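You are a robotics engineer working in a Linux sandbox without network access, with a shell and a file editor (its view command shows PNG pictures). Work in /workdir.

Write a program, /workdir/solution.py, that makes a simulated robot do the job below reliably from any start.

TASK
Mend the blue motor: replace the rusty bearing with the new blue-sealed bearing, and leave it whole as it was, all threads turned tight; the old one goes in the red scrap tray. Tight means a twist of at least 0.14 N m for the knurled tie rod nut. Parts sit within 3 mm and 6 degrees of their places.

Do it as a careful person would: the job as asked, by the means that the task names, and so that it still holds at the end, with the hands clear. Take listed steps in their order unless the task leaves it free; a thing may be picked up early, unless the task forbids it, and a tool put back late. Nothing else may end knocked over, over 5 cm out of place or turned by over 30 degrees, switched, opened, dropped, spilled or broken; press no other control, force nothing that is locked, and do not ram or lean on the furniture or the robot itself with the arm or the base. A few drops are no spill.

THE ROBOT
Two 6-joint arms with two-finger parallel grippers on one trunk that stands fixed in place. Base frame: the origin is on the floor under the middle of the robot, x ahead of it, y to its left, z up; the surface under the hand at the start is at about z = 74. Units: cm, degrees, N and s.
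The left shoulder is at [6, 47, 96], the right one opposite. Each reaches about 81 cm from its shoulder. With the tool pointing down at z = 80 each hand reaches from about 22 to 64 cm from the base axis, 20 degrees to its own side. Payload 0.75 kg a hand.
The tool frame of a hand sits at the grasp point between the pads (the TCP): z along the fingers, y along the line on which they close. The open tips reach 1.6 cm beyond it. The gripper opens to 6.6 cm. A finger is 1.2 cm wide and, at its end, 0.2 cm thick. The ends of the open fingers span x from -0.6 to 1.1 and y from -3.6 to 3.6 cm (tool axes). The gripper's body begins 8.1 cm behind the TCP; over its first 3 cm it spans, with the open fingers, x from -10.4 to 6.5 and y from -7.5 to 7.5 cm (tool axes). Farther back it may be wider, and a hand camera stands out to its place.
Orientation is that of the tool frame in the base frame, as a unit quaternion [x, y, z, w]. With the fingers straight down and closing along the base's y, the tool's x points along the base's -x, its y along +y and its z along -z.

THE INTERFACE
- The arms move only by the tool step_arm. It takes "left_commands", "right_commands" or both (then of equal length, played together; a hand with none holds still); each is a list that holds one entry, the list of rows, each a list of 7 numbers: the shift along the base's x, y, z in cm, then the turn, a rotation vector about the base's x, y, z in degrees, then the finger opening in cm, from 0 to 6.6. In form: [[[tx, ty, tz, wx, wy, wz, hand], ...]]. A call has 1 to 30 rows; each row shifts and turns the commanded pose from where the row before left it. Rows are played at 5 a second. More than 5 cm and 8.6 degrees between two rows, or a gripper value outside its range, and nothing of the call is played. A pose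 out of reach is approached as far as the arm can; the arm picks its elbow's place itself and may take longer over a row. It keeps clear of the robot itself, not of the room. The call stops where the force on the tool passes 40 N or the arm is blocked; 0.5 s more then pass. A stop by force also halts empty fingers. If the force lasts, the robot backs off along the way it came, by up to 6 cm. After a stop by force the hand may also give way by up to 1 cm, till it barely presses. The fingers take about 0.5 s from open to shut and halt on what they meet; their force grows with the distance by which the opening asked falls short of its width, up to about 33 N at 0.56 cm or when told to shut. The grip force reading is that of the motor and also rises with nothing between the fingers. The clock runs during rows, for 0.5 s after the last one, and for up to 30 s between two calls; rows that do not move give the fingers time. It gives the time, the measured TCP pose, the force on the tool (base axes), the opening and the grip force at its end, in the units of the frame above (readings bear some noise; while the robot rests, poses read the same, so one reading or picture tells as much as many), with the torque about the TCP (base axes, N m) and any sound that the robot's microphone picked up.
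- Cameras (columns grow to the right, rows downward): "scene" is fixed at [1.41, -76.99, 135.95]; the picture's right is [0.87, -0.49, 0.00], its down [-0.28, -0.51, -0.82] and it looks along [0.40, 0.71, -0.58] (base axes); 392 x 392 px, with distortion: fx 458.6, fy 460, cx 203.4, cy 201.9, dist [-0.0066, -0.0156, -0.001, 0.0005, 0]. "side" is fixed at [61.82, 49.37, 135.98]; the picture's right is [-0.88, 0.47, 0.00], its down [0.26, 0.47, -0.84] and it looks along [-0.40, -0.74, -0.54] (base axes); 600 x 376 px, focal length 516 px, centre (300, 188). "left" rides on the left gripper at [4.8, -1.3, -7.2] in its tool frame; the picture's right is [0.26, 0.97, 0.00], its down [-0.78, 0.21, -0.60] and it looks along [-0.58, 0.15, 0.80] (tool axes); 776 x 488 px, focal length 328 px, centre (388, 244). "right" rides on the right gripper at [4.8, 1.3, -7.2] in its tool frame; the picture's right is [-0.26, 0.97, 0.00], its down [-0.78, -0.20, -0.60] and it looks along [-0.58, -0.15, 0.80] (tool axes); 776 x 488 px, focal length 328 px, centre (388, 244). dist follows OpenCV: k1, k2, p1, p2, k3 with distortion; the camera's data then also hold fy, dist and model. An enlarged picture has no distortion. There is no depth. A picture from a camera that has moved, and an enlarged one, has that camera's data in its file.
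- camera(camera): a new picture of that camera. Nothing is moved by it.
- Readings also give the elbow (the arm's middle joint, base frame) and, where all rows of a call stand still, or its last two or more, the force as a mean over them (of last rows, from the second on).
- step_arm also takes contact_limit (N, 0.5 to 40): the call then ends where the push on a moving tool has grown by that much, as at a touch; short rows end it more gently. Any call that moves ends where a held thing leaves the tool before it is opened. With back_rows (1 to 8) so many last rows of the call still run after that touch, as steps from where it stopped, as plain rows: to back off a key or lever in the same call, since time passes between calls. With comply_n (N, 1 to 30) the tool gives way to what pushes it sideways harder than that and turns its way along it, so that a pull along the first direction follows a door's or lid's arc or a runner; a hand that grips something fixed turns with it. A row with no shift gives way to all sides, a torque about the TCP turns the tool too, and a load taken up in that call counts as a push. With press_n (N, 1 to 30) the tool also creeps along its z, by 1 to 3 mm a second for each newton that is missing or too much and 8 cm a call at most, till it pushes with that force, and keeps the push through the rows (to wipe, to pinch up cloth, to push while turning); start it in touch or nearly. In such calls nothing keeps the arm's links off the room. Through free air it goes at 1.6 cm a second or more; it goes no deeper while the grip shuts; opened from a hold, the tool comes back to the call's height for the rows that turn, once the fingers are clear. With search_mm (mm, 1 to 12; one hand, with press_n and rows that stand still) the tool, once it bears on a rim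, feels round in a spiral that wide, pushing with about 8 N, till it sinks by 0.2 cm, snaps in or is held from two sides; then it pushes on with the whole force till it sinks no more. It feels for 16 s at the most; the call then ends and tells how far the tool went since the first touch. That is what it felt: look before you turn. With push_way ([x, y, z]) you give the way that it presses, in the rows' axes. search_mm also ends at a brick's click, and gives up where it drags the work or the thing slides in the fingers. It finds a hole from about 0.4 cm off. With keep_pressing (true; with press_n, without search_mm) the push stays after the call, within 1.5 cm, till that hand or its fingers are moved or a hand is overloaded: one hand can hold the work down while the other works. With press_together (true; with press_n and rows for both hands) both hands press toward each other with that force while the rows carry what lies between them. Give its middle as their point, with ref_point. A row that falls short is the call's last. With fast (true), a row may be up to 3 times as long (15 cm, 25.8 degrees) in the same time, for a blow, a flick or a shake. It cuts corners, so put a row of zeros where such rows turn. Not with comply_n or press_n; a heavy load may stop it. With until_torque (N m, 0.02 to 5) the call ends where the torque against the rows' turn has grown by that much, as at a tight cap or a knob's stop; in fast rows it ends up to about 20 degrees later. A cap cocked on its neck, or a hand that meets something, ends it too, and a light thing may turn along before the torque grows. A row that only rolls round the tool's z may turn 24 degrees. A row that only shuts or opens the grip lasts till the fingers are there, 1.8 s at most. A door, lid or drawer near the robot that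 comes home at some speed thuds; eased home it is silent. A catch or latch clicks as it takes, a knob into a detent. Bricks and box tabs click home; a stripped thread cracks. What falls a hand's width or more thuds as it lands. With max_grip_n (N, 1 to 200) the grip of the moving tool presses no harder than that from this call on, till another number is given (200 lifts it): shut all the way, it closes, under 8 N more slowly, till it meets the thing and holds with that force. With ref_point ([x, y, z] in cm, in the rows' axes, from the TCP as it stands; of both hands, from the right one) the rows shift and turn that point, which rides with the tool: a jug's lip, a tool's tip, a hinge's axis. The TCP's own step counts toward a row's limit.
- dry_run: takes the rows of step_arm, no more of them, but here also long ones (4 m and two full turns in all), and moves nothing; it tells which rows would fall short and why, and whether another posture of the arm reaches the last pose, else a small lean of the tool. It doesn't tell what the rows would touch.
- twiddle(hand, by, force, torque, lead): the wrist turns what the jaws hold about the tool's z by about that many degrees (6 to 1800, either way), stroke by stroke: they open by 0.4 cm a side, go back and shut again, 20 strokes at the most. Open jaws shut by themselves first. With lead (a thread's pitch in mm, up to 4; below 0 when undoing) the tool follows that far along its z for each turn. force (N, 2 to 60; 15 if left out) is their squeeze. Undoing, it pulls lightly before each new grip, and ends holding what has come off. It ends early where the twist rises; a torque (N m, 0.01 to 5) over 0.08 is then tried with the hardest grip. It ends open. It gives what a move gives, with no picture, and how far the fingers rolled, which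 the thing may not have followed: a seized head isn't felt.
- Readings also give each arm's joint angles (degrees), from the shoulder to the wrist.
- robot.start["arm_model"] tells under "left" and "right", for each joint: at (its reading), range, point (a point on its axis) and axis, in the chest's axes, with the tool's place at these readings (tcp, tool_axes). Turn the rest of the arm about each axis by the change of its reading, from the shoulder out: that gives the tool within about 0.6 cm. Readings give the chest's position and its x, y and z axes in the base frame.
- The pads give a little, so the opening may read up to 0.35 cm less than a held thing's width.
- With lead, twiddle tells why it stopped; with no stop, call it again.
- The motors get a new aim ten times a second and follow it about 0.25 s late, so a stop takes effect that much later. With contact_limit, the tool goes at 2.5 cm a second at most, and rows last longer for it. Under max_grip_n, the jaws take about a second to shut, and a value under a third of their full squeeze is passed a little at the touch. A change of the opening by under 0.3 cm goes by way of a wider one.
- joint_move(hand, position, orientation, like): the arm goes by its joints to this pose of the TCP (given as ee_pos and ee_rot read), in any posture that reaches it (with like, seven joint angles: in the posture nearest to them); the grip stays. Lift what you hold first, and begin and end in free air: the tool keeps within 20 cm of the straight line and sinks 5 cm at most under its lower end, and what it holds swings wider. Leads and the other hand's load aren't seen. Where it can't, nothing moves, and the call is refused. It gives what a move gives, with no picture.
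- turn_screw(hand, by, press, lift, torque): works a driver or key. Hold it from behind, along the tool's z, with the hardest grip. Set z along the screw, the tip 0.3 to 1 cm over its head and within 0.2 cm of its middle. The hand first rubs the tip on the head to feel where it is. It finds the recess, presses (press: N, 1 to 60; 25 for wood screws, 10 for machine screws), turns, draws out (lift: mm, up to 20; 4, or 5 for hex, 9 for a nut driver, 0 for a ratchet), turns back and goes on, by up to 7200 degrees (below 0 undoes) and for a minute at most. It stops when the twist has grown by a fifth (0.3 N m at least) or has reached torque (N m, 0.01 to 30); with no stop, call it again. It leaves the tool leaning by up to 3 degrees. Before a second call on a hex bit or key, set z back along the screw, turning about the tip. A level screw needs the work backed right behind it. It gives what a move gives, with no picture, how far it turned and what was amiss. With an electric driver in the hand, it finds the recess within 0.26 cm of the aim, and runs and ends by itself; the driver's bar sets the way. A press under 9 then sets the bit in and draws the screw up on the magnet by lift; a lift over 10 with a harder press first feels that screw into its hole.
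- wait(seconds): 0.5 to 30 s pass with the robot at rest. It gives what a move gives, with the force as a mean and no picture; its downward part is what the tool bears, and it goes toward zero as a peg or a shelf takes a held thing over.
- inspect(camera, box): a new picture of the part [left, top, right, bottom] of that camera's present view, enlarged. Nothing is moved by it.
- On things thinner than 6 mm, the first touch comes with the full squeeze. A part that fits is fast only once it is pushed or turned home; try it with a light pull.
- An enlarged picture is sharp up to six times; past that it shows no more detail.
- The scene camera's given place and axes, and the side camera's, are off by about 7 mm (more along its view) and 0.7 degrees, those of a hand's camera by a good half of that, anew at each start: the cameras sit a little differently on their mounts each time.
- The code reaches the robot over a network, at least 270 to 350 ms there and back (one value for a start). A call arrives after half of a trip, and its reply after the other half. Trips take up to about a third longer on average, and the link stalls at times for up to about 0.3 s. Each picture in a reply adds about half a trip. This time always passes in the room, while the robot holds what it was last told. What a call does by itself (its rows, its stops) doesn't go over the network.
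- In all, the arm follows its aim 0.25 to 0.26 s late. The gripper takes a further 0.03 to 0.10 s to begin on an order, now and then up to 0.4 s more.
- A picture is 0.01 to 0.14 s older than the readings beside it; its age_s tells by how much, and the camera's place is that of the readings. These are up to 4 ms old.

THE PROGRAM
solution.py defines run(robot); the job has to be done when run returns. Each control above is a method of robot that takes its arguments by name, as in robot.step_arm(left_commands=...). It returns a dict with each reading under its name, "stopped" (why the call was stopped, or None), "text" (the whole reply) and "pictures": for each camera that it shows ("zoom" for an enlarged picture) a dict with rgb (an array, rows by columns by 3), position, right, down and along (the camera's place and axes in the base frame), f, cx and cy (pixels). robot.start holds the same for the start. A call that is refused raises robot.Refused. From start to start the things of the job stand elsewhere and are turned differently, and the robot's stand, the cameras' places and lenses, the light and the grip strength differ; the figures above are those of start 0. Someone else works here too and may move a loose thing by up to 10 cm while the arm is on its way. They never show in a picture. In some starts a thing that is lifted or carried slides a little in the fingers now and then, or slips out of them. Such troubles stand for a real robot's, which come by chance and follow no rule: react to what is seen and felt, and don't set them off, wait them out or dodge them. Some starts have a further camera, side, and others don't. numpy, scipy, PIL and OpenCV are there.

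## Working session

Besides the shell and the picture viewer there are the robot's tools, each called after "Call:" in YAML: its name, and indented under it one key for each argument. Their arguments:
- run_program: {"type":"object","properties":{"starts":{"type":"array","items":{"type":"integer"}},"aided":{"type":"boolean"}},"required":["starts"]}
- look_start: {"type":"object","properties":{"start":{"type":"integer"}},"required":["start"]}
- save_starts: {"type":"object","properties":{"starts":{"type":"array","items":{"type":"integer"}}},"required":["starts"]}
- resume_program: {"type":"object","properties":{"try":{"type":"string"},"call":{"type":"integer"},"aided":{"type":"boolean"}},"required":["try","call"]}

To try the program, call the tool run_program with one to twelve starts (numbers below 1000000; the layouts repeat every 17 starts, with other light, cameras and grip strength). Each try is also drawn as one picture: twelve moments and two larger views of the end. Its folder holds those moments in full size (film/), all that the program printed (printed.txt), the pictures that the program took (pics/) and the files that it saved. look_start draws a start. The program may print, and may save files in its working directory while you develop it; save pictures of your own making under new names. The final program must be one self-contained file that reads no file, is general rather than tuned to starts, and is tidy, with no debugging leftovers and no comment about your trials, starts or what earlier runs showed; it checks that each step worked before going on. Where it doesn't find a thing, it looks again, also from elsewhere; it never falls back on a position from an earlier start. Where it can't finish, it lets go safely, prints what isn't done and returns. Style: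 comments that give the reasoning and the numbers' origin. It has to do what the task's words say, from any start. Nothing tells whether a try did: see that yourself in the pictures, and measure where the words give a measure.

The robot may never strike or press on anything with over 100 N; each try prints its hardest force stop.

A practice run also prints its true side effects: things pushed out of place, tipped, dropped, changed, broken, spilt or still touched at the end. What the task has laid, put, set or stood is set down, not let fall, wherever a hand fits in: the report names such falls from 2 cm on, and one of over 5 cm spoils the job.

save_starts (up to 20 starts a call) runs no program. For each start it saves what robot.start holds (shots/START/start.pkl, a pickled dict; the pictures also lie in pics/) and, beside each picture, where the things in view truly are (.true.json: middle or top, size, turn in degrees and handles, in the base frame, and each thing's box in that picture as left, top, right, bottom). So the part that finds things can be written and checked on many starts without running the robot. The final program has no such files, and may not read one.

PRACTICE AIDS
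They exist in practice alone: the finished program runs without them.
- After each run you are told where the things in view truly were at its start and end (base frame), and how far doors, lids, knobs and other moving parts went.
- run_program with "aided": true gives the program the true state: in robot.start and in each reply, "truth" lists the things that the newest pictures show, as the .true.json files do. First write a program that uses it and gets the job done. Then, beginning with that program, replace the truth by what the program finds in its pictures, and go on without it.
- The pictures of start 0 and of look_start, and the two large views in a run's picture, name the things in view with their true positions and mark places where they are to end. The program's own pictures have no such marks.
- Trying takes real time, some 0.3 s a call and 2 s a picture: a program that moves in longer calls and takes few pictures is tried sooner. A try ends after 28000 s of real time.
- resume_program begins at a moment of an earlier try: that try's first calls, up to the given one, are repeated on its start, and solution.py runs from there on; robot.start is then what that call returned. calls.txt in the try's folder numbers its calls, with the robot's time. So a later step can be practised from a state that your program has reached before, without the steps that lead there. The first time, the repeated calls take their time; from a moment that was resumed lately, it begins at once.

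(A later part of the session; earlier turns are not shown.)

```bash
cd /workdir && cat src/a_head.py src/b_arm.py src/f_hand.py src/g_bench.py
```

```text
"""Mend the blue motor: replace its rusty bearing with the new one.

The cowl, the fan, the two knurled nuts and the end shield come off and are set on the table. The rusty bearing is
set down in the scrap tray; the new one and the other parts go on in reverse order, and the nuts are tightened.

The arms' readings are off by millimetres and degrees, which is more than the parts' play. So each part is measured
with the camera of the hand that takes it, by fitting a model of its edges to an enlarged picture, and that same
hand brings it back to where it found it: the errors at taking and at putting back then cancel.

Every step is checked by the fingers' opening, by a picture or by the twist. A step that fails is begun anew, with
a search for the part if it has fallen or been moved.

Units are cm, degrees, N and N m, in the base frame. The parts' sizes are measured from enlarged pictures of them;
the robot's figures come from its description unless a comment names another source.
"""
from copy import copy
from dataclasses import dataclass, replace
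from itertools import product

import cv2
import numpy as np
from scipy.spatial.transform import Rotation

UP = np.array([0.0, 0.0, 1.0])
DOWN = np.diag([-1.0, 1.0, -1.0])   # tool pointing down, closing along the base's y


class Trouble(Exception):
    """A step did not work."""


def turn(vector):
    """Rotation matrix of a rotation vector in degrees."""
    return cv2.Rodrigues(np.radians(np.asarray(vector, float)))[0]


def turn_vector(matrix):
    return Rotation.from_matrix(matrix).as_rotvec(degrees=True)


def norm(vector):
    return float(np.linalg.norm(vector))


def wrap(angle, period=360.0):
    """The angle nearest to zero that differs from this one by whole periods."""
    return (angle + period / 2) % period - period / 2


def leaning(yaw, lean):
    """The tool pointing down, then leant about its closing line (camera side down) and turned about the vertical."""
    return turn(UP * yaw) @ turn([0.0, -lean, 0.0]) @ DOWN


def heading(vector):
    """The angle of a vector's first two components, anticlockwise from x."""
    return float(np.degrees(np.arctan2(vector[1], vector[0])))
# ==================== The arms

JOINTS = [0, 1, 3, 4, 5, 6]   # the third of the seven readings is no joint of this arm
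STRAIGHTEST_ELBOW = 6.0       # its range ends at 2; nearer to that, a small shift of the tool needs a wide swing

# How the soft joints trail their aims, one value a joint from the shoulder out, fitted to the difference between
# commanded and read poses. A joint's lever is how far the tool rises, in m, for each radian of it.
SAG = np.array([0.0, 2.4, 1.3, 0.0, 4.0, 0.0])                        # degrees for each m of lever
FRICTION = np.array([0.14, 0.10, 0.38, 0.12, 0.10, 0.15])             # degrees, against the way of the move
FRICTION_BY_LEVER = np.array([0.0, 1.45, 0.0, 0.0, 0.0, 0.0])         # the shoulder's friction grows with its load
GIVE = np.degrees(1.0 / np.array([65.0, 400.0, 300.0, 15.0, 55.0, 15.0]))   # from the stiffness in N m a radian
WORTH_MOVING = np.array([0.05, 0.06, 0.08, 0.15, 0.12, 0.25])         # a smaller step moves the tool by under 1 mm
LEARNING = np.array([0.3, 0.6, 0.6, 0.3, 0.3, 0.2])                   # share of a miss added to the next lead


class Chain:
    """Kinematics of one arm, from the robot's own arm model."""

    def __init__(self, start, side):
        model = start["arm_model"][side]
        chest = np.array(start["chest position"], float)
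        self.home = np.array(model["at"], float)[JOINTS]
        self.points = np.array(model["point"], float)[JOINTS] + chest
        axes = np.array(model["axis"], float)[JOINTS]
        self.axes = axes / np.linalg.norm(axes, axis=1)[:, None]
        self.tcp = np.array(model["tcp"], float) + chest
        self.tool = Rotation.from_matrix(np.array(model["tool_axes"], float).T).as_matrix()
        self.shoulder = self.points[1]

    def forward(self, q):
        """Place, orientation and Jacobian (cm and degrees per degree) of the tool."""
        rot, shift, axes, points = np.eye(3), np.zeros(3), [], []
        for axis, point, angle in zip(self.axes, self.points, q - self.home):
            axes.append(rot @ axis)
            points.append(rot @ point + shift)
            step = turn(axis * angle)
            shift = shift + rot @ (point - step @ point)
            rot = rot @ step
        place, axes = rot @ self.tcp + shift, np.array(axes)
        levers = np.cross(axes, place - np.array(points)).T
        return place, rot @ self.tool, np.vstack([np.radians(levers), axes.T])

    def inverse(self, place, rot, q):
        """The joint angles near q that give this pose; steps of at most 12 degrees keep to q's posture."""
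        q = np.array(q, float)
        for _ in range(40):
            now, now_rot, jacobian = self.forward(q)
            miss = np.r_[place - now, turn_vector(rot @ now_rot.T)]
            if np.abs(miss).max() < 1e-3:
                break
            step = np.linalg.solve(jacobian.T @ jacobian + 1e-5 * np.eye(6), jacobian.T @ miss)
            q += step * min(1.0, 12.0 / np.abs(step).max())
            q[2] = max(q[2], STRAIGHTEST_ELBOW)
        return q


class Arm:
    """One arm: moves that make up for the sag and the friction of its joints."""

    def __init__(self, robot, side):
        self.robot, self.side = robot, side
        self.chain = Chain(robot.start, side)
        self.lag = {-1: np.zeros(6), 1: np.zeros(6)}   # what the joints trail beyond the model, going either way
        self.aim = None      # the robot's commanded pose, which its rows start from; None where it isn't known
        self.opening = 6.6   # as commanded; the reading is width
        self.clicks = 0      # how often a catch was heard to take
        self.read(robot.start)

    def read(self, reply):
        """Take in this arm's readings from a reply of the robot."""
        def value(name):
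            return np.array(reply[f"{self.side}_{name}"], float)
        self.place = value("ee_pos")
        self.rot = Rotation.from_quat(value("ee_rot")).as_matrix()
        self.joints = value("joint angles")
        self.q = self.chain.inverse(self.place, self.rot, self.joints[JOINTS])
        self.width = float(value("gripper_width"))
        self.force = value("mean force" if f"{self.side}_mean force" in reply else "force")
        self.torque = value("ft_torque")
        self.stopped = reply.get("stopped")
        if self.stopped or any(name.startswith(f"{self.side} hand out of reach") for name in reply):
            self.aim = None
        self.clicks += any(sound in str(reply.get("heard")) for sound in ("click", "snap"))

    def jump(self, place, rot, **options):
        """Go by the joints. This also sets the robot's commanded pose outright."""
        self.aim = (np.round(place, 2), rot)
        self.read(self.robot.joint_move(hand=self.side, position=self.aim[0].tolist(),
                                        orientation=Rotation.from_matrix(rot).as_quat().tolist(), **options))

    def anchor(self):
        """After a stop the commanded pose isn't known: command the one that holds the arm where it is."""
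        try:
            self.jump(*self.aim_for(self.q), like=self.joints.tolist())
        except self.robot.Refused:
            self.aim = None
        return self.aim or self.aim_for(self.q)

    def play(self, poses, **options):
        """Command these (place, orientation, opening) in turn. False if the robot stopped."""
        rows, aims = [], [self.aim or self.anchor()]
        for place, rot, opening in poses:
            shift, spin = place - aims[-1][0], turn_vector(rot @ aims[-1][1].T)
            pure_roll = norm(shift) < 0.01 and norm(np.cross(spin, rot[:, 2])) < 0.05
            # A row may be 5 cm and 8.6 degrees long, or 24 degrees of pure roll; a call has up to 30 rows.
            parts = int(max(1, np.ceil(norm(shift) / 4.8), np.ceil(norm(spin) / (23.95 if pure_roll else 8.4))))
            for left in range(parts, 0, -1):
                # The robot takes rows in hundredths; left unrounded, its commanded pose drifts off ours.
                old_place, old_rot = aims[-1]
                row = np.round(np.r_[place - old_place, turn_vector(rot @ old_rot.T)] / left, 2)
                rows.append([*row.tolist(), round(opening, 2)])
                aims.append((old_place + row[:3], turn(row[3:]) @ old_rot))
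        self.aim = aims[-1]
        for first in range(0, len(rows), 30):
            batch = rows[first:first + 30]
            self.read(self.robot.step_arm(**{f"{self.side}_commands": [batch]}, **options))
            self.opening = batch[-1][6]
            if self.stopped:
                return False
        return True

    def lead(self, q, way, push=None):
        """How far the joints' aims must lie beyond q to get there, moving that way, and to push with that force."""
        levers = np.degrees(self.chain.forward(q)[2][:3]) / 100.0
        friction = FRICTION + FRICTION_BY_LEVER * np.abs(levers[2])
        learnt = (self.lag[1] * (1 + way) + self.lag[-1] * (1 - way)) / 2
        lead = SAG * levers[2] + friction * way + learnt
        return lead if push is None else lead + GIVE * (levers.T @ push)

    def aim_for(self, q, way=np.zeros(6), push=None):
        """The pose to command for the joints to come to rest at q."""
        return self.chain.forward(q + self.lead(q, way, push))[:2]

    def glide(self, place, rot=None, pace=2.5, push=None, opening=None, rest=1, learn=False, **options):
        """One straight move, of at most pace cm a row. It ends in short rows, so that no joint overshoots."""
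        place = np.array(place, float)
        rot = self.rot if rot is None else rot
        opening = self.opening if opening is None else opening
        origin, origin_rot, origin_q = self.place, self.rot, self.q
        spin = turn_vector(rot @ origin_rot.T)
        count = int(max(1, np.ceil(norm(place - origin) / pace), np.ceil(norm(spin) / 7.5)))
        shares = np.cumsum([0.5] + [1.0] * (count - 1) + [0.3, 0.2] if count > 1 else [0.6, 0.4]) / count
        shares /= shares[-1]
        poses, q, passed, way = [], origin_q, origin_q, np.zeros(6)
        for share in shares:
            q = self.chain.inverse(origin + share * (place - origin), turn(share * spin) @ origin_rot, q)
            moving = np.abs(q - passed) > WORTH_MOVING
            way, passed = np.where(moving, np.sign(q - passed), way), np.where(moving, q, passed)
            poses.append((*self.aim_for(q, way, push), opening))
        done = self.play(poses + poses[-1:] * rest, **options)
        # The model leaves some tenths of a degree. A miss of over 1 cm is no matter of friction and teaches nothing.
        if done and learn and self.aim and norm(place - self.place) < 1.0:
            for sign in (-1, 1):
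                self.lag[sign] = np.clip(self.lag[sign] + LEARNING * (q - self.q) * (way == sign), -0.6, 0.6)
        return done

    def move(self, place, rot, within=None, **options):
        """A move through free air, corrected until the tool lies within so many cm of the place."""
        far_off = 0
        for _ in range(5 if within else 1):
            if not self.glide(place, rot, learn=bool(within), **options):
                raise Trouble(f"the {self.side} arm was stopped: {self.stopped}")
            miss = norm((self.place - place) * [1.0, 1.0, 0.6])   # the height matters least for a grasp
            if not within or miss < within and norm(turn_vector(rot @ self.rot.T)) < 0.8:
                return
            if miss > 1.0:   # the robot has cut the move short, to keep clear of itself, or the arm leans on something
                self.aim, far_off = None, far_off + 1
            if far_off > 1:
                raise Trouble(f"the {self.side} arm stays {miss:.1f} cm off its aim")

    def grip(self, opening, rows=3, roll=0.0, pace=23.9, push=None, squeeze=200.0):
        """Open or shut the fingers where the hand stands, over so many rows (they take 0.5 s), then roll."""
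        pose = self.aim_for(self.q, push=push)
        self.spin(roll, pace, pose, [(*pose, self.opening)] + [(*pose, opening)] * rows, max_grip_n=squeeze)

    def spin(self, roll, pace=23.9, pose=None, before=(), **options):
        """Roll anticlockwise (seen from above) about the commanded tool axis, so that only the last joint moves."""
        place, rot = pose or self.aim or self.anchor()
        opening, count = before[-1][2] if before else self.opening, int(np.ceil(abs(roll) / pace))
        poses = [(place, turn(-rot[:, 2] * roll * k / count) @ rot, opening) for k in range(1, count + 1)]
        if not self.play([*before, *poses], **options):
            raise Trouble(f"the {self.side} arm was stopped: {self.stopped}")
# ==================== The hands

WRIST, ARM_LENGTH = 19.97, 60.59   # TCP to wrist, and shoulder to wrist with the arm stretched, from the arm model
# Shoulder to wrist: 1 cm over the folded arm's length; with room left for corrections; just short of stretched.
LEAST_REACH, EASY_REACH, FULL_REACH = 27.5, 58.8, 60.2
PAD = np.array([0.33, 0.0, 1.1])   # the middle of the pads in the tool frame, measured with the fingers' outline
# Points on the gripper's body: the fingers' rail, the housing on one side of it, the camera on the other, and the
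# wrist. Their sizes are measured in the fixed cameras' pictures; the corners of the described span are empty.
BODY = np.vstack([list(product((-2.6, 0.0, 2.6), np.linspace(-7.5, 7.5, 7), (-7.0, -9.8))),
                  list(product((-11.0, -8.5, -6.0), (-2.5, 0.0, 2.5), (-8.5, -13.0))),
                  list(product((4.3, 6.5), (-2.5, 0.0, 2.5), (-6.6, -9.0))),
                  list(product((-3.2, 3.2), (-3.2, 0.0, 3.2), (-13.0, -16.0, -19.0)))])
BACK_OFF = 5.0   # the tool comes to a part along its z, from at least this far behind
# Points on the underside of wrist and forearm, which are about 9 cm thick, in the forearm's frame.
FOREARM = np.array([(x, y, -4.5 + abs(y) / 3) for x in np.arange(-15.0, 4.0, 3.0) for y in (-3.5, 0.0, 3.5)])


def finger_points(opening):
    """Points on the outside of the fingers, in the tool frame; they widen as in finger_edges."""
    return np.array([(x, side * (opening / 2 + 0.25 + 0.415 * back), 1.6 - back) for side in (-1, 1)
                     for back in (0.0, 1.5, 3.0, 5.0, 7.0) for x in (-0.2 - 0.34 * back, 0.9 + 0.21 * back)])


class Hand(Arm):
    """An arm with its camera. Its poses are levelled: the slant of its readings is taken out."""

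    def __init__(self, robot, side):
        super().__init__(robot, side)
        # (place, slant, doubt). Till a part has been measured, the tool may lean 2 to 6 degrees from its reading.
        self.levellings = [(self.place, np.zeros(3), 4.0)]
        self.first_picture = robot.start["pictures"][side]
        self.stated_camera = self.tool.inverse() @ camera_pose(self.first_picture)
        self.camera = find_camera(self.first_picture, self.stated_camera, self.width)
        self.resting = False
        self.mishaps = []               # poses of the empty tool in which something went wrong
        self.part = self.grasp = None   # what it holds, and the tool's pose in that part's frame

    @property
    def tool(self):
        return Pose(self.place, self.slant(self.place)[0] @ self.rot)

    def slant(self, place):
        """The turn from the read tool to the true one at a place, and its doubt, from the nearest levellings."""
        # The slant comes from the joints, so it turns with the arm, and it changes by about a degree in 15 cm.
        places, slants, doubts = map(np.array, zip(*self.levellings))
        doubts = np.hypot(doubts, np.linalg.norm(places - place, axis=1) / 15.0)
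        return turn(turn(UP * self.azimuth(place)) @ np.average(slants, 0, doubts ** -4)), doubts.min()

    def holds(self, part):
        """Whether the fingers are shut on this part."""
        least, most = part.widths()
        return self.opening == 0.0 and least < self.width < most

    def mishaps_near(self, tool):
        """How often something went wrong within 7 cm and 25 degrees of this pose."""
        trace = 1.0 + 2.0 * np.cos(np.radians(25.0))
        return sum(norm(tool.place - each.place) < 7.0 and np.sum(tool.rot * each.rot) > trace for each in self.mishaps)

    def azimuth(self, place):
        """The direction in which the arm points to reach a place."""
        return heading(place - self.chain.shoulder)

    def distance(self, place):
        return norm((place - self.chain.shoulder)[:2])

    def upright(self, place, roll=0.0):
        """The tool pointing down at a place; with no roll, its camera is on the shoulder's side."""
        return Pose(place, turn(UP * (self.azimuth(place) + roll)) @ DOWN)

    def roll(self, tool):
        """How far the wrist is rolled with the tool in this pose."""
        return self.wrist_angles(tool)[1]

    def stretch(self, tool):
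        """The distance from shoulder to wrist with the tool in this pose."""
        return norm(tool.place - WRIST * self.slant(tool.place)[0].T @ tool.rot[:, 2] - self.chain.shoulder)

    def forearm(self, tool):
        """The forearm's frame with the tool in this pose: at the wrist, with x away from the elbow and y level."""
        wrist = tool.place - WRIST * tool.rot[:, 2] - self.chain.shoulder
        dip = np.arccos(min(1.0, norm(wrist) / ARM_LENGTH)) - np.arcsin(wrist[2] / norm(wrist))
        return Pose(self.chain.shoulder + wrist, turn(UP * heading(wrist)) @ turn([0.0, np.degrees(dip), 0.0]))

    def wrist_angles(self, tool):
        """How far the wrist bends down from the forearm, in the arm's plane, and how far it rolls."""
        rot = self.forearm(tool).rot.T @ tool.rot
        hinge = np.cross([1.0, 0.0, 0.0], rot[:, 2]) @ rot
        return heading([rot[0, 2], -rot[2, 2]]), heading([hinge[1], -hinge[0]])

    def go(self, tool, **options):
        """Move to a pose; at the end of its reach the tool leans outward about its tips as far as it must."""
        self.resting = False
        tips = tool.at([0.0, 0.0, 1.6])
        lean = turn(turn(UP * self.azimuth(tips)) @ [0.0, -0.25, 0.0])
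        for _ in range(160):   # up to 40 degrees
            if self.stretch(tool) <= FULL_REACH:
                break
            tool = Pose(tips + lean @ (tool.place - tips), lean @ tool.rot)
        else:
            raise Trouble(f"the {self.side} arm doesn't reach there")
        self.move(tool.place, self.slant(tool.place)[0].T @ tool.rot, **options)
        if self.part and not self.holds(self.part):
            raise Trouble(f"the {self.part.shape.name} has left the fingers")

    def view(self, points=None):
        """A new picture, enlarged round these points, without what the fingers hide."""
        camera = self.tool @ self.camera
        size = np.array(np.shape(self.first_picture["rgb"])[1::-1])
        share = 1.0
        if points is not None:
            pixels = View(self.first_picture, camera).project(points).clip(0.0, size)
            share = max(1 / 6, *(np.ptp(pixels, axis=0) / size))   # a picture is sharp up to six times enlarged
        if share > 0.9:
            picture = self.robot.camera(camera=self.side)["pictures"][self.side]
        else:
            corner = np.clip((pixels.min(axis=0) + pixels.max(axis=0) - share * size) / 2, 0.0, (1 - share) * size)
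            box = [int(v) for v in (*corner, *(corner + share * size))]
            picture = self.robot.inspect(camera=self.side, box=box)["pictures"]["zoom"]
        view = View(picture, camera)
        for side in (-1, 1):
            view.cover(self.tool.at(finger_corners(self.width, side)))
        return view

    def level(self, pose, doubt):
        """Learn the slant from how an upright part seems to lean. Gives the part's upright pose."""
        before = self.tool
        if doubt:
            slant = turn_vector(pose.levelling() @ before.rot @ self.rot.T)
            self.levellings.append((self.place, turn(-UP * self.azimuth(self.place)) @ slant, doubt))
        return (self.tool @ before.inverse() @ pose).upright()
# ==================== What is where

TABLE = 74.0
# The robot's own platform reaches to this x and z, as far as its dry runs keep the hands off it.
PLATFORM_EDGE, PLATFORM_TOP = 19.0, 83.0
# The motor without its cowl. Housing, tie rods and shaft are cylinders (radius, height). Foot, terminal box and
# cable gland are blocks (two opposite corners, with x toward the box); where it needn't be close, cylinders hold them.
MOTOR_BODIES = ((6.6, 10.0), (4.8, 12.0), (1.5, 15.0))
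MOTOR_BLOCKS = np.array([[(-7.2, -7.2, -9.0), (7.2, 7.2, 0.7)], [(5.0, -3.6, 0.0), (9.1, 3.6, 8.5)],
                         [(6.0, -5.5, 0.0), (8.4, 0.0, 6.8)]])
ROUND_FOOT, ROUND_BOX = (10.0, 0.8), (9.3, 8.5)
SHAFT_TOP = 15.0
ASKEW = 7.0   # more than the readings' slant: a part that seems to lean this much does lean


class Part:
    """A loose thing and what is known about it."""

    def __init__(self, shape, pose=None, on_motor=False):
        self.shape, self.pose, self.on_motor = shape, pose, on_motor
        self.seat = None        # its pose on the motor
        self.hand = None        # the hand that measured that pose, and so must put it back
        self.last = None        # where it was before it got lost
        self.searches = 0       # how often it has been sought
        self.fallen = False     # it may lie any way round
        self.pinched = False    # it has fallen over, and is taken by its thin edge
        self.concession = 0.0   # how much of the usual room is given up, as no hand gets at it otherwise
        self.undone = 0.0       # of a nut: degrees from tight
        self.free = False       # of a nut: it should be off its thread
        self.started = False    # of a nut: it is being screwed on

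    def seated(self):
        """Whether it stands on its shaft or rod, not just anywhere on the motor."""
        return self.on_motor and self.pose.tilt() < ASKEW and (
            not self.seat or norm((self.pose.place - self.seat.place)[:2]) < 1.0)

    def widths(self):
        """The least and the most that the opening reads when it is held."""
        # Empty fingers read 0 and an edge 0.2 to 0.6, but a pinch may take in a blade or a rib as well.
        return (0.1, 1.5) if self.pinched else (self.shape.width - 0.3, self.shape.width + 0.3)

    def opening(self):
        """0.6 cm of room on either side: three times the error of an aimed move."""
        return self.widths()[1] + 0.9

    def hull(self, margin=0.0, pose=None):
        """Corners of a prism round it."""
        radius = self.shape.radius + margin
        return (pose or self.pose).at(np.vstack([circle(radius, 0.0, 12), circle(radius, self.shape.height, 12)]))


class Bench:
    """What stands on the table, and where there is room."""

    def __init__(self):
        self.motor = self.leaflet = None
        self.tray, self.new = Part(TRAY), Part(NEW_BEARING)
        self.parts = [self.tray, self.new]
        self.views = []   # overviews of the table before any part is set on it

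    def bodies(self, without=(), motor=(ROUND_FOOT, ROUND_BOX, *MOTOR_BODIES)):
        """Upright cylinders (foot, radius, top) round all but the leaflet; without the motor, its nuts still count."""
        bodies = []
        for part in self.parts:
            if part.pose and part not in without and (motor or not part.on_motor or part.shape is NUT):
                middle, hull = part.shape.middle(part.pose), part.hull()
                bodies.append((np.r_[middle[:2], hull[:, 2].min()],
                               np.linalg.norm((hull - middle)[:, :2], axis=1).max(), hull[:, 2].max()))
        return bodies + [(self.motor.place, radius, self.motor.place[2] + top) for radius, top in motor]

    def gap(self, points, bodies):
        """How far these points keep from the bodies, the motor's blocks, the platform, the tray and the leaflet."""
        gaps = [np.maximum(np.linalg.norm((points - foot)[:, :2], axis=1) - radius, points[:, 2] - top)
                for foot, radius, top in bodies]
        local = self.motor.inverse().at(points)
        gaps += [np.maximum(low - local, local - high).max(axis=1) for low, high in MOTOR_BLOCKS]
        # The robot keeps itself off its platform, so an overlap there does no harm and counts for little.
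        platform = np.maximum(points[:, 0] - PLATFORM_EDGE, points[:, 2] - PLATFORM_TOP)
        gaps.append(np.maximum(platform, platform / 4))
        if self.tray.pose:
            x, y, z = np.abs(self.tray.pose.inverse().at(points)).T
            gaps.append(np.maximum(np.abs(np.maximum(x - 6.0, y - 5.0)) - 0.8, z - TRAY.height))
        if self.leaflet:   # its face leans back by 29 degrees from a foot 10 cm before its middle
            x, y, z = self.leaflet.inverse().at(points).T
            gaps.append(np.maximum(0.49 * z - 0.87 * (x + 10.0), np.abs(y) - 23.0))
        return float(np.min(gaps))

    def clear_height(self, start, end, hanging, radius, without):
        """How high the TCP must be between two places, with a load that hangs so far under it."""
        # All with 1.5 cm to spare. What stands beside the way, within 14 cm, concerns only the gripper's body,
        # which begins over 5 cm above the TCP.
        height, way = TABLE + hanging + 1.5, (end - start)[:2]
        for foot, body_radius, top in self.bodies(without):
            share = np.clip((foot - start)[:2] @ way / max(way @ way, 1e-6), 0.0, 1.0)
            gap = norm((foot - start)[:2] - share * way) - body_radius
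            if gap < max(14.0, radius + 1.5):
                height = max(height, top + 1.5 + (hanging if gap < radius + 1.5 else -5.0))
        return height

    def mask(self, view, part, thorough):
        """Leave out of a picture the known things that hide the table or may be taken for this part.

        The terminal box fills little of its cylinder, so that is only left out when a mere patch of colour is
        sought. Then the margin also takes in the 2 cm by which a distant view may be off.
        """
        view, margin = copy(view), 2.0 if thorough else 0.3
        view.open = view.open.copy()
        for foot, radius, top in self.bodies([part]):
            low = top < foot[2] + (4.0 if part.shape is NUT and radius > 3.0 else 0.9)   # a nut may lie on a flat part
            if not low and (thorough or radius != ROUND_BOX[0]):
                view.cover(foot + np.vstack([circle(radius + margin, height, 12) for height in (0.0, top - foot[2])]))
        if self.leaflet:
            view.cover(self.leaflet.at([(x, y, z) for y in (-23, 23) for x, z in ((-8.3, 3), (10, 0), (5, 28))]))
        return view

    def bare(self, place, radius):
        """Whether the overviews showed nothing but table round this place."""
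        points = place + np.vstack([circle(ring_, 0.0, int(5 * ring_)) for ring_ in np.arange(0.7, radius, 1.0)])
        bare = np.zeros(len(points), bool)
        for view in self.views:
            image, around = view.blurred(0.8), view.project(grid(self.motor.place, [24, 24, 0], 3.0))
            table = np.median(sample(image, around)[view.shows(around)], axis=0)
            pixels = view.project(points)
            ratio = np.log((sample(image, pixels) + 12.0) / (table + 12.0))
            # Bare table has the colour of most of the picture, though shade may darken it by a third.
            bare |= view.shows(pixels) & (np.ptp(ratio, axis=1) < 0.12) & (np.abs(ratio.mean(axis=1)) < 0.45)
        return bare.mean() > 0.97
```

```bash
cd /workdir && sed -n 1,400p src/h_job.py
```

```text
# ==================== The job

# Where the parts sit, measured on the motor: the feet of cowl, fan and shield over the table, those of nuts and
# bearing over the shield's, the tie rods' distance from the shaft. They only tell where to look first.
COWL_FOOT, FAN_FOOT, SHIELD_FOOT, NUT_FOOT, BEARING_FOOT, ROD_RADIUS = 9.6, 12.9, 10.0, 0.6, 0.4, 4.5
TRAY_FLOOR = 0.4

YAWS = np.arange(0.0, 360.0, 15.0)
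# Fingers that point outward add to the reach; pointing inward, they get at what lies close to the shoulder.
LEANS = (0.0, 4.0, 8.0, 12.0, 16.0, 20.0, 25.0, 30.0, 36.0, 42.0, -8.0, -16.0, -25.0, -36.0)
MOST_LEAN_AT_MOTOR = 25.0    # with more, a part that meets its seat swings about the pads
LEAN_RANGE = (-38.0, 46.0)   # at the table; with more, the gripper's body or its camera comes down on it
# Places round the motor to search from. A view from 29 cm up, rolled three ways, covers about 25 cm round each.
LOOKOUTS = np.array([(0, 0, 0), (-14, 0, 0), (14, 0, 0), *((x, y, 0) for x in (-12, 12) for y in (-48, -22, 22, 48))])
MOST_SEARCHES = 16   # a fall takes up to four; with many more, something else is being taken for the part

STROKE = 286.0      # twelve rows of roll, 30 degrees short of the wrist's stops at either end
THREAD = 2150.0     # degrees from tight till the nut is free: six turns
NUT_PITCH = 0.08    # that of an M5 thread
NUT_REST = 0.45     # how high over its seat a loose nut stands on the end of the thread
NUT_ROLL = 90.0     # for a look at a nut the camera stands to the side of the arm
TIGHT = 0.14        # the task's figure
WRIST_FRICTION = 0.04   # what the twist reads with a nut that runs freely


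def pecks(shape):
    """Small shifts round a seat, the nearest first. The shield is also turned, as it must meet both tie rods."""
    shifts = [np.zeros(3), *circle(shape.play, 0.0, 4), *circle(1.2 * shape.play, 0.0, 4) @ turn(UP * 45.0),
              *circle(2.2 * shape.play, 0.0, 7)]
    spins = [0.0, 0.0, 2.0, -2.0, 0.0] if shape is SHIELD else [0.0]
    return [(shift, spins[k % len(spins)]) for k, shift in enumerate(shifts)]


@dataclass
class Upending:
    """One way to take a fallen part and put it down again."""

    drawback: float
    bite: np.ndarray      # where the pads meet it
    rot: np.ndarray       # the tool at taking it
    aligned: np.ndarray   # the tool that would hold it, as it lies, in the way that it settles between the pads
    put: np.ndarray       # the tool at putting it down, but for a turn about the vertical
    stands: bool          # whether it then stands upright
    pinch: bool = False   # whether it is taken by its thin edge


class Job:
    """The steps of the repair, and the moves and looks that they are made of."""

    def __init__(self, robot):
        self.robot, self.bench = robot, Bench()
        self.hands = [Hand(robot, "left"), Hand(robot, "right")]
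        self.worker = None   # the hand nearer to the motor; the other takes what lies beyond its reach
        self.to_do = ([f"remove the {shape.name}" for shape in (COWL, FAN, NUT, NUT, SHIELD)]
                      + [f"scrap the {OLD_BEARING.name}"]
                      + [f"fit the {shape.name}" for shape in (NEW_BEARING, SHIELD, NUT, NUT, FAN, COWL)])

    # ---- moving about

    def rest(self, hand):
        """Move a hand aside, to 30 cm over the table before its own shoulder."""
        if hand.resting:
            return
        tool = hand.upright(hand.chain.shoulder * [0.0, 0.75, 0.0] + [28.0, 0.0, 104.0])
        if self.bench.motor:
            self.travel(hand, tool)
        else:
            hand.jump(tool.place, tool.rot)
        hand.resting = True

    def travel(self, hand, tool, opening=None, within=None):
        """Up as far as need be, across, and down to a pose, with the other hand out of the way."""
        hanging, radius, length = 1.9, 5.0, 3.0   # the empty fingers: under the TCP, round it, and at the most
        if hand.part:
            hull = hand.part.hull(pose=hand.tool @ hand.grasp.inverse()) - hand.place
            hanging, radius = max(hanging, -hull[:, 2].min()), max(radius, hand.part.shape.radius + 1.0)
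            length = max(length, np.linalg.norm(hull, axis=1).max())
        if min(hand.tool.tilt(), tool.tilt()) < 180.0 - MOST_LEAN_AT_MOTOR - 2.0:
            hanging, radius = length, 18.0   # a hand that leans far sweeps low with its body and swings its load
        height = self.bench.clear_height(hand.place, tool.place, hanging, radius, [hand.part])
        if hand.place[2] < height - 0.4:
            hand.go(hand.tool.shifted(UP * (height - hand.place[2])), pace=2.0)
        # The shortest way to a far-off orientation may lead the wrist through its stop, so go by way of upright.
        if hand.tool.rot[:, 2] @ tool.rot[:, 2] < np.cos(np.radians(45.0)):
            hand.go(hand.upright(hand.place, hand.roll(hand.tool)))
        roll = hand.roll(tool) - hand.roll(hand.tool)
        if abs(roll) > 100.0:
            hand.grip(hand.opening, 0, roll, 15.0 if hand.part else 23.9)
        if tool.place[2] < height - 0.4:
            hand.go(tool.shifted(UP * (height - tool.place[2])), opening=opening)
        hand.go(tool, opening=opening, within=within)

    def other(self, hand):
        return self.hands[hand is self.hands[0]]

    def use(self, hand):
        """Give this hand the room to work."""
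        self.rest(self.other(hand))
        return hand

    def nearest_hand(self, place):
        """The worker is preferred by 2 cm, which saves a change of hands."""
        return min(self.hands, key=lambda hand: hand.distance(place) - (hand is self.worker) * 2.0)

    # ---- planning

    def effort(self, hand, part, tool, at_seat):
        """What speaks against holding a part with the tool in this pose; infinite where it can't be done."""
        bench, shape, table = self.bench, part.shape, self.bench.motor.place[2]
        if at_seat and shape is NUT:   # nothing stands round a nut that the rolling fingers could meet
            return abs(hand.roll(tool) - NUT_ROLL) / 30.0
        # The hand must also reach high enough over this place to carry the part over the shaft.
        top = table + SHAFT_TOP + 2.0 + shape.tip + 1.6
        stretches = hand.stretch(tool), hand.stretch(tool.shifted(UP * (top - tool.place[2])))
        if max(stretches) > min(EASY_REACH + part.concession, FULL_REACH) or min(stretches) < LEAST_REACH:
            return np.inf
        bend, roll = hand.wrist_angles(tool)
        if abs(roll) > 140.0 or not 12.0 < bend < 115.0:   # the stops are at 175 and 126; at 0 the wrist is singular
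            return np.inf
        on_top = at_seat or tool.place[2] > table + SHIELD_FOOT and norm((tool.place - bench.motor.place)[:2]) < 8.0
        bodies = bench.bodies([part, bench.tray], () if on_top else MOTOR_BODIES)
        if on_top and not at_seat:   # it has fallen onto the motor: keep off the shield's boss and the shaft
            bodies += [(bench.motor.place, 2.1, table + 12.0), (bench.motor.place, 0.6, table + SHAFT_TOP)]
        body = np.vstack([tool.at(BODY), hand.forearm(tool).at(FOREARM)])
        points = np.vstack([body, tool.at(finger_points(part.opening()))])
        gap = bench.gap(np.vstack([points, points - BACK_OFF * tool.rot[:, 2]]), bodies)
        gap = min(gap, body[:, 2].min() - table - 0.8)
        if gap < -0.2 - part.concession:   # the bodies are drawn 0.2 cm too large
            return np.inf
        # 2 cm of room or more costs nothing. A pose that has gone wrong before is only used where there is no other.
        return (roll / 90.0) ** 2 + 2.0 * max(0.0, 2.0 - gap) ** 2 + 20.0 * hand.mishaps_near(tool)

    def plan(self, hand, part, goal=None, to_motor=False, pose=None):
        """The best (effort, hand, grasp) that also lets the hand put the part at a goal. Upright is best."""
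        shape, seated, pose = part.shape, not pose and part.seated(), pose or part.pose
        best = (np.inf, hand, shape.grasp(hand.azimuth(pose.place) - heading(pose.rot[:, 0]), 0.0))
        for lean in LEANS:
            if abs(lean) / 5.0 > best[0]:
                continue
            if (seated or to_motor) and abs(lean) > (0.0 if shape is NUT else MOST_LEAN_AT_MOTOR):
                continue
            grasps = [shape.grasp(yaw, lean) for yaw in YAWS]
            efforts = abs(lean) / 5.0 + np.array([self.effort(hand, part, pose @ grasp, seated) for grasp in grasps])
            if goal and efforts.min() < best[0]:
                there = np.array([self.effort(hand, part, goal @ grasp, to_motor) for grasp in grasps])
                efforts += np.min([np.roll(there, -int(spin / 15.0)) + extra
                                   for spin, extra in self.spins(shape, to_motor)], axis=0)
            if efforts.min() < best[0]:
                best = (efforts.min(), hand, grasps[np.argmin(efforts)])
        return best

    @staticmethod
    def spins(shape, on_motor):
        """The turns that a part may be put down with, each with what speaks against it."""
        if on_motor and shape.period:   # its other symmetric turns look the same, but it is best left as it was
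            return [(spin, 6.0 * (spin != 0)) for spin in np.arange(0.0, 360.0, shape.period)]
        return [(spin, 0.0) for spin in YAWS]

    def best_turn(self, hand, goal, on_motor, next_grasps=()):
        """The effort of putting the held part at a goal, and that goal, turned as suits the hand best."""
        turns = []
        for spin, extra in self.spins(hand.part.shape, on_motor):
            now, *later = (self.effort(hand, hand.part, goal.spun(spin) @ grasp, on_motor)
                           for grasp in (hand.grasp, *next_grasps))
            turns.append((extra + now + np.minimum(later, 30.0).sum(), goal.spun(spin)))   # later grasps are a wish
        return min(turns, key=lambda pair: pair[0])

    def free_spot(self, hand, taker, goal=None, to_motor=False, next_grasps=()):
        """A bare place on the table for the held part, from which the taker can fetch it and put it at a goal."""
        bench, part = self.bench, hand.part
        room = max(part.shape.radius, 4.5) + 2.5   # the open fingers need 4.5 cm round them
        other = self.other(hand)
        fallen = [each.pose.place for each in bench.parts if each.fallen and each.pose and each is not part]

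        def drawback(place):
            # Near the motor is best, but 18 cm keep the gripper's body off it. A part may be moved by 10 cm, and
            # should then still lie clear of the platform. An upright tool works well 31 to 52 cm from its shoulder.
            crowding = sum(max(0.0, room + radius - norm((place - foot)[:2]))
                           for foot, radius, _ in bench.bodies([part]))
            crowding += sum(max(0.0, 18.0 - norm(place - each)) for each in (bench.motor.place, *fallen))
            crowding += max(0.0, PLATFORM_EDGE + 10.0 - place[0])
            far = sum(max(0.0, each.distance(place) - 52.0) for each in (hand, taker))
            near = max(0.0, 31.0 - hand.distance(place))
            # Leave the ground that both hands reach for parts that pass from one to the other.
            in_the_way = max(0.0, 72.0 - other.distance(place)) * (taker is hand)
            return norm(place - bench.motor.place) + 6.0 * crowding + 1.5 * (far + near) + in_the_way

        best = (np.inf, None)
        for place in sorted(grid(bench.motor.place, [32, 36, 0], 2.0), key=drawback)[:500]:
            if drawback(place) > best[0]:
                break
            if bench.bare(place, part.shape.radius + 1.5):
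                effort, pose = self.best_turn(hand, Pose(place), False, next_grasps)
                if taker is not hand and effort + drawback(place) < best[0]:
                    effort += self.plan(taker, part, goal, to_motor, pose)[0]
                if effort + drawback(place) < best[0]:
                    best = (effort + drawback(place), pose)
        if not best[1]:
            raise Trouble(f"there is no room for the {part.shape.name}")
        return best[1]

    # ---- looking

    def fixed_views(self):
        """New pictures from the fixed cameras that there are."""
        return [View(self.robot.camera(camera=name)["pictures"][name])
                for name in ("scene", "side") if name in self.robot.start["pictures"]]

    def look_out(self, hand, place, roll=0.0):
        """Bring the open hand high over a place, or as near it as it gets."""
        outward = (place - hand.chain.shoulder) * [1.0, 1.0, 0.0]
        place = place * [1.0, 1.0, 0.0] + outward * (np.clip(norm(outward), 32.0, 50.0) / norm(outward) - 1.0)
        self.travel(self.use(hand), hand.upright(place + UP * 103.0, roll), opening=6.6)

    def overviews(self, hand, place):
        """Pictures all round a place."""
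        for roll in (0.0, 120.0, -120.0):
            self.look_out(hand, place, roll)
            yield hand.view()

    def examine(self, hand, part, reach, spin_doubt=180.0):
        """Measure a resting part within reach of where it is thought to be, and level the hand by it."""
        if part.fallen:
            return self.examine_fallen(hand, part, reach)
        if part.shape in BEARINGS and part.seated() and reach > 1.0:   # it hardly stands out against the windings
            seat = self.bearing_seat(hand, part.pose)
            if not seat:
                return False
            part.pose, reach = seat, 0.3
        shape, view = part.shape, hand.view(part.hull(reach))
        if hand.part:
            view.cover(hand.part.hull(0.3, hand.tool @ hand.grasp.inverse()))
        shaft = [(0.6, 0.0, self.bench.motor.place[2] + SHAFT_TOP - part.pose.place[2])]
        solids = shaft if part.on_motor and shape in (SHIELD, *BEARINGS) else []
        found = spot([view], shape, grid(part.pose.place, [reach, reach, 0.0], scan_step(shape))).place
        # The outline gives the line of sight better than the depth along it; the fit starts from several places.
        ray = (found - view.place) / norm(found - view.place)
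        places = [part.pose.place, found, found + 0.8 * ray, found - 0.8 * ray, *found + circle(0.45, 0.0, 4)]
        levels = 0.0 if solids and shape.radius < 2.0 else shape.levels   # the shaft hides too much of a bearing
        doubt = np.hypot(hand.slant(hand.place)[1], 1.0) if levels else 0.5
        pose = best_fit(fit_shape(view, shape, Pose(place, part.pose.rot), doubt, spin_doubt, solids)
                        for place in places)
        if pose.quality < SEEN or pose.tilt() > 2.0 * doubt + 1.5:
            return False
        part.pose = hand.level(pose, levels)
        return True

    def examine_fallen(self, hand, part, reach):
        """Measure a part that may lie any way round."""
        shape, step = part.shape, scan_step(part.shape)
        middle, depth = shape.middle(part.pose), 2.0 if part.on_motor else 0.5
        view = hand.view(middle + grid(0.0, np.ones(3), 1.0) * (shape.radius + np.array([reach, reach, depth])))
        twins = [twin for twin in self.bench.parts if twin.shape is shape and twin is not part and twin.pose]
        for twin in twins:   # one nut must not be taken for the other
            view.cover(twin.hull(0.5))
        middle = middle - shape.rise(part.pose.tilt())
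        if shape is NUT or shape in BEARINGS and part.on_motor:   # spotted as if upright, to narrow a costly search
            foot = UP * shape.height / 2
            middle, reach = spot([view], shape, grid(middle - foot, [reach, reach, 0.0], step)).place + foot, 1.0
        if shape is NUT:
            rounds = [(LEANING_TILTS + NUT_TILTS[1:], 10.0) if part.on_motor else (NUT_TILTS, 2.0)]
        elif shape in BEARINGS:   # on the bare table it lies flat or stands on its rim
            rounds = [((0.0, 90.0), 3.0)] * (not part.on_motor) + [(LEANING_TILTS, 10.0)]
        else:   # an upright part fits its bare body too, so that is tried last
            rounds = [(LEANING_TILTS, 10.0)] + [(UPSET_TILTS, 6.0)] * (not part.on_motor)
        middles = grid(middle, [reach, reach, depth], step)
        pose = best_fit(fit_fallen(view, shape, middles, tilts, doubt) for tilts, doubt in rounds)
        needed = SURE + 0.07 * (shape is not NUT and by_body(shape, pose.tilt()))   # other round things fit a body
        if pose.quality < needed or any(norm(pose.place - twin.pose.place) < 1.5 for twin in twins):
            return False
        part.pose = pose.spun_toward(part.pose, shape.period * (pose.tilt() < UPSET))
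        return True

    def bearing_seat(self, hand, guess):
        """The bearing's place on the shaft, from the ring of copper windings round it."""
        stator = Part(STATOR, guess)
        return stator.pose if self.examine(hand, stator, 2.5) else None

    def sightings(self, part, views):
        """Where a part that lies on the table seems to show in these pictures, the likeliest place first."""
        shape = part.shape
        # All of the table that a hand reaches; beyond 55 cm from the camera, a nut is too few pixels wide.
        places = grid(np.array([48.0, 0.0, self.bench.motor.place[2]]), [30.0, 85.0, 0.0], scan_step(shape))
        places = places[np.linalg.norm((places - views[-1].place)[:, :2], axis=1) < 55.0]
        for looks, thorough in [(shape, False)] + [(on_rim(shape), True), (on_rim(shape), False)] * (shape in BEARINGS):
            pose = spot([self.bench.mask(view, part, thorough) for view in views], looks, places)
            if pose.quality > 0.45:   # a whole outline scores about 1 a view
                yield pose

    def recognise(self, hand, view, part, last):
        """Try the likely places of a lost part: its seat, elsewhere on the motor, where it shows on the table."""
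        motor, sightings = self.bench.motor.place, self.sightings(part, [view])
        if part.shape is TRAY:
            part.pose = next(sightings, None)
            return bool(part.pose)
        guesses = [(Pose(seen.place, last.upright().rot), False, True, part.shape.stray()) for seen in sightings]
        if part.seat and norm((hand.place - motor)[:2]) < 16.0:
            top = Pose([*motor[:2], part.seat.place[2]], last.upright().rot)
            guesses = [(part.seat, True, False, 1.5), (top, True, True, 6.0)] + guesses
        for guess, on_motor, fallen, reach in guesses:
            supposed = copy(part)
            supposed.pose, supposed.on_motor, supposed.fallen = guess, on_motor, fallen
            if self.examine(hand, supposed, reach) and supposed.pose.quality > SURE:
                part.pose, part.on_motor, part.fallen = supposed.pose, on_motor, fallen
                return True
        return False

    def search(self, part):
        """Look for a part that has fallen or been moved: round where it was last, then all over the bench."""
        last = part.last = part.pose or part.last or self.bench.motor
        part.pose, part.started, part.searches = None, False, part.searches + 1
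        if part.searches > MOST_SEARCHES:
            raise Trouble(f"the {part.shape.name} keeps getting lost")
        lookouts = sorted(self.bench.motor.place + LOOKOUTS, key=lambda place: norm(place - last.place))
        for place in [last.place, *lookouts]:
            hand = self.nearest_hand(place)
            if any(self.recognise(hand, view, part, last) for view in self.overviews(hand, place)):
                return
        raise Trouble(f"the {part.shape.name} is nowhere to be seen")

    def survey(self):
        """Find the motor, the leaflet, the tray and the new bearing. Gives the cowl."""
        bench = self.bench
        for hand in self.hands:
            self.rest(hand)
            if hand.camera.quality < 0.8:   # something dark lay behind the fingers in the first picture
                picture = self.robot.camera(camera=hand.side)["pictures"][hand.side]
                hand.camera = max(hand.camera, find_camera(picture, hand.stated_camera, hand.width),
                                  key=lambda pose: pose.quality)
        fixed = self.fixed_views()
        views = fixed + [View(picture) for picture in self.robot.start["pictures"].values()]
        # The motor is sought wherever the hands reach, then measured closely by its cowl.
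        bench.motor = spot(views, MOTOR, grid(np.array([42.0, 0.0, TABLE]), [22.0, 40.0, 0.0], 1.0))
        hand = self.worker = min(self.hands, key=lambda hand: hand.distance(bench.motor.place + [0.0, 4.0, 0.0]))
        cowl = self.add(COWL, bench.motor.shifted(UP * COWL_FOOT))
        for shift in (np.zeros(3), *circle(7.0, 0.0, 4)):
            cowl.pose = bench.motor.shifted(shift + UP * COWL_FOOT)
            self.travel(hand, cowl.pose @ self.plan(hand, cowl)[2] @ Pose([2.0, 0.0, -10.0]))
            if self.examine(hand, cowl, 9.0):
                break
        else:
            raise Trouble("the motor is nowhere to be seen")
        bench.motor = Pose(cowl.pose.place - UP * COWL_FOOT)
        bench.views = fixed + list(self.overviews(hand, bench.motor.place))
        other = self.other(hand)   # it first looks at the cowl too, which levels it
        self.look_out(other, bench.motor.place)
        self.examine(other, copy(cowl), 4.0)
        bench.views.append(other.view())
        bench.motor = spot(bench.views, TERMINAL_BOX, bench.motor.place[None])
        leaflet = spot(bench.views, LEAFLET, grid(bench.motor.place + [26.0, 0.0, 0.0], [18.0, 45.0, 0.0], 1.2))
        bench.leaflet = leaflet if leaflet.quality > 0.5 else None
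        for part in (bench.tray, bench.new):
            part.pose = next(self.sightings(part, bench.views), None)
            if not part.pose:
                self.search(part)
        return cowl

    def add(self, shape, pose):
        """Note a part that has come to light on the motor."""
        part = Part(shape, pose, on_motor=True)
        self.bench.parts.append(part)
        return part

    # ---- taking and putting

    def approach(self, hand, part, grasp):
        """Bring the open fingers round a part. False if it isn't as it was thought to be.

        It is measured from some way off and again from just above, since it may be moved in between. A part that
        lies far from its planned pose needs a new plan.
        """
        shape, planned = part.shape, part.pose
        opening, hover = part.opening(), shape.height - shape.tip + 0.9
        self.travel(self.use(hand), planned @ grasp @ Pose(-UP * (BACK_OFF + shape.radius / 2)), opening)
        if not self.examine(hand, part, 1.5 if part.on_motor else 4.0):
            self.search(part)
            return False
        if norm(part.pose.place - planned.place) > 2.5 or norm(turn_vector(planned.rot.T @ part.pose.rot)) > 15.0:
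            return False
        # Two looks agree that it has come to stand upright. A nut is too small to tell a slight lean by.
        if part.fallen and part.pose.tilt() < (ASKEW if shape is NUT else 3.0):
            part.pose, part.fallen = part.pose.upright(), False
        hand.go(part.pose @ grasp @ Pose([0.0, 0.0, -hover]), within=0.2)
        seen = part.pose
        if not self.examine(hand, part, 0.8, 8.0):
            return False
        if norm(part.pose.place - seen.place) > 0.6 or norm(turn_vector(seen.rot.T @ part.pose.rot)) > 10.0:
            return False
        if part.on_motor and not part.seat:
            part.seat = part.pose
        hand.go(part.pose @ grasp, within=0.15, pace=1.0)
        return True

    def close(self, hand, part, grasp):
        """Shut the fingers, and check by their opening that they hold the part."""
        hand.grip(0.0, 4)
        if not hand.holds(part):
            raise Trouble(f"the fingers shut to {hand.width:.1f} cm, not on the {part.shape.name}")
        hand.part, hand.grasp = part, grasp
```

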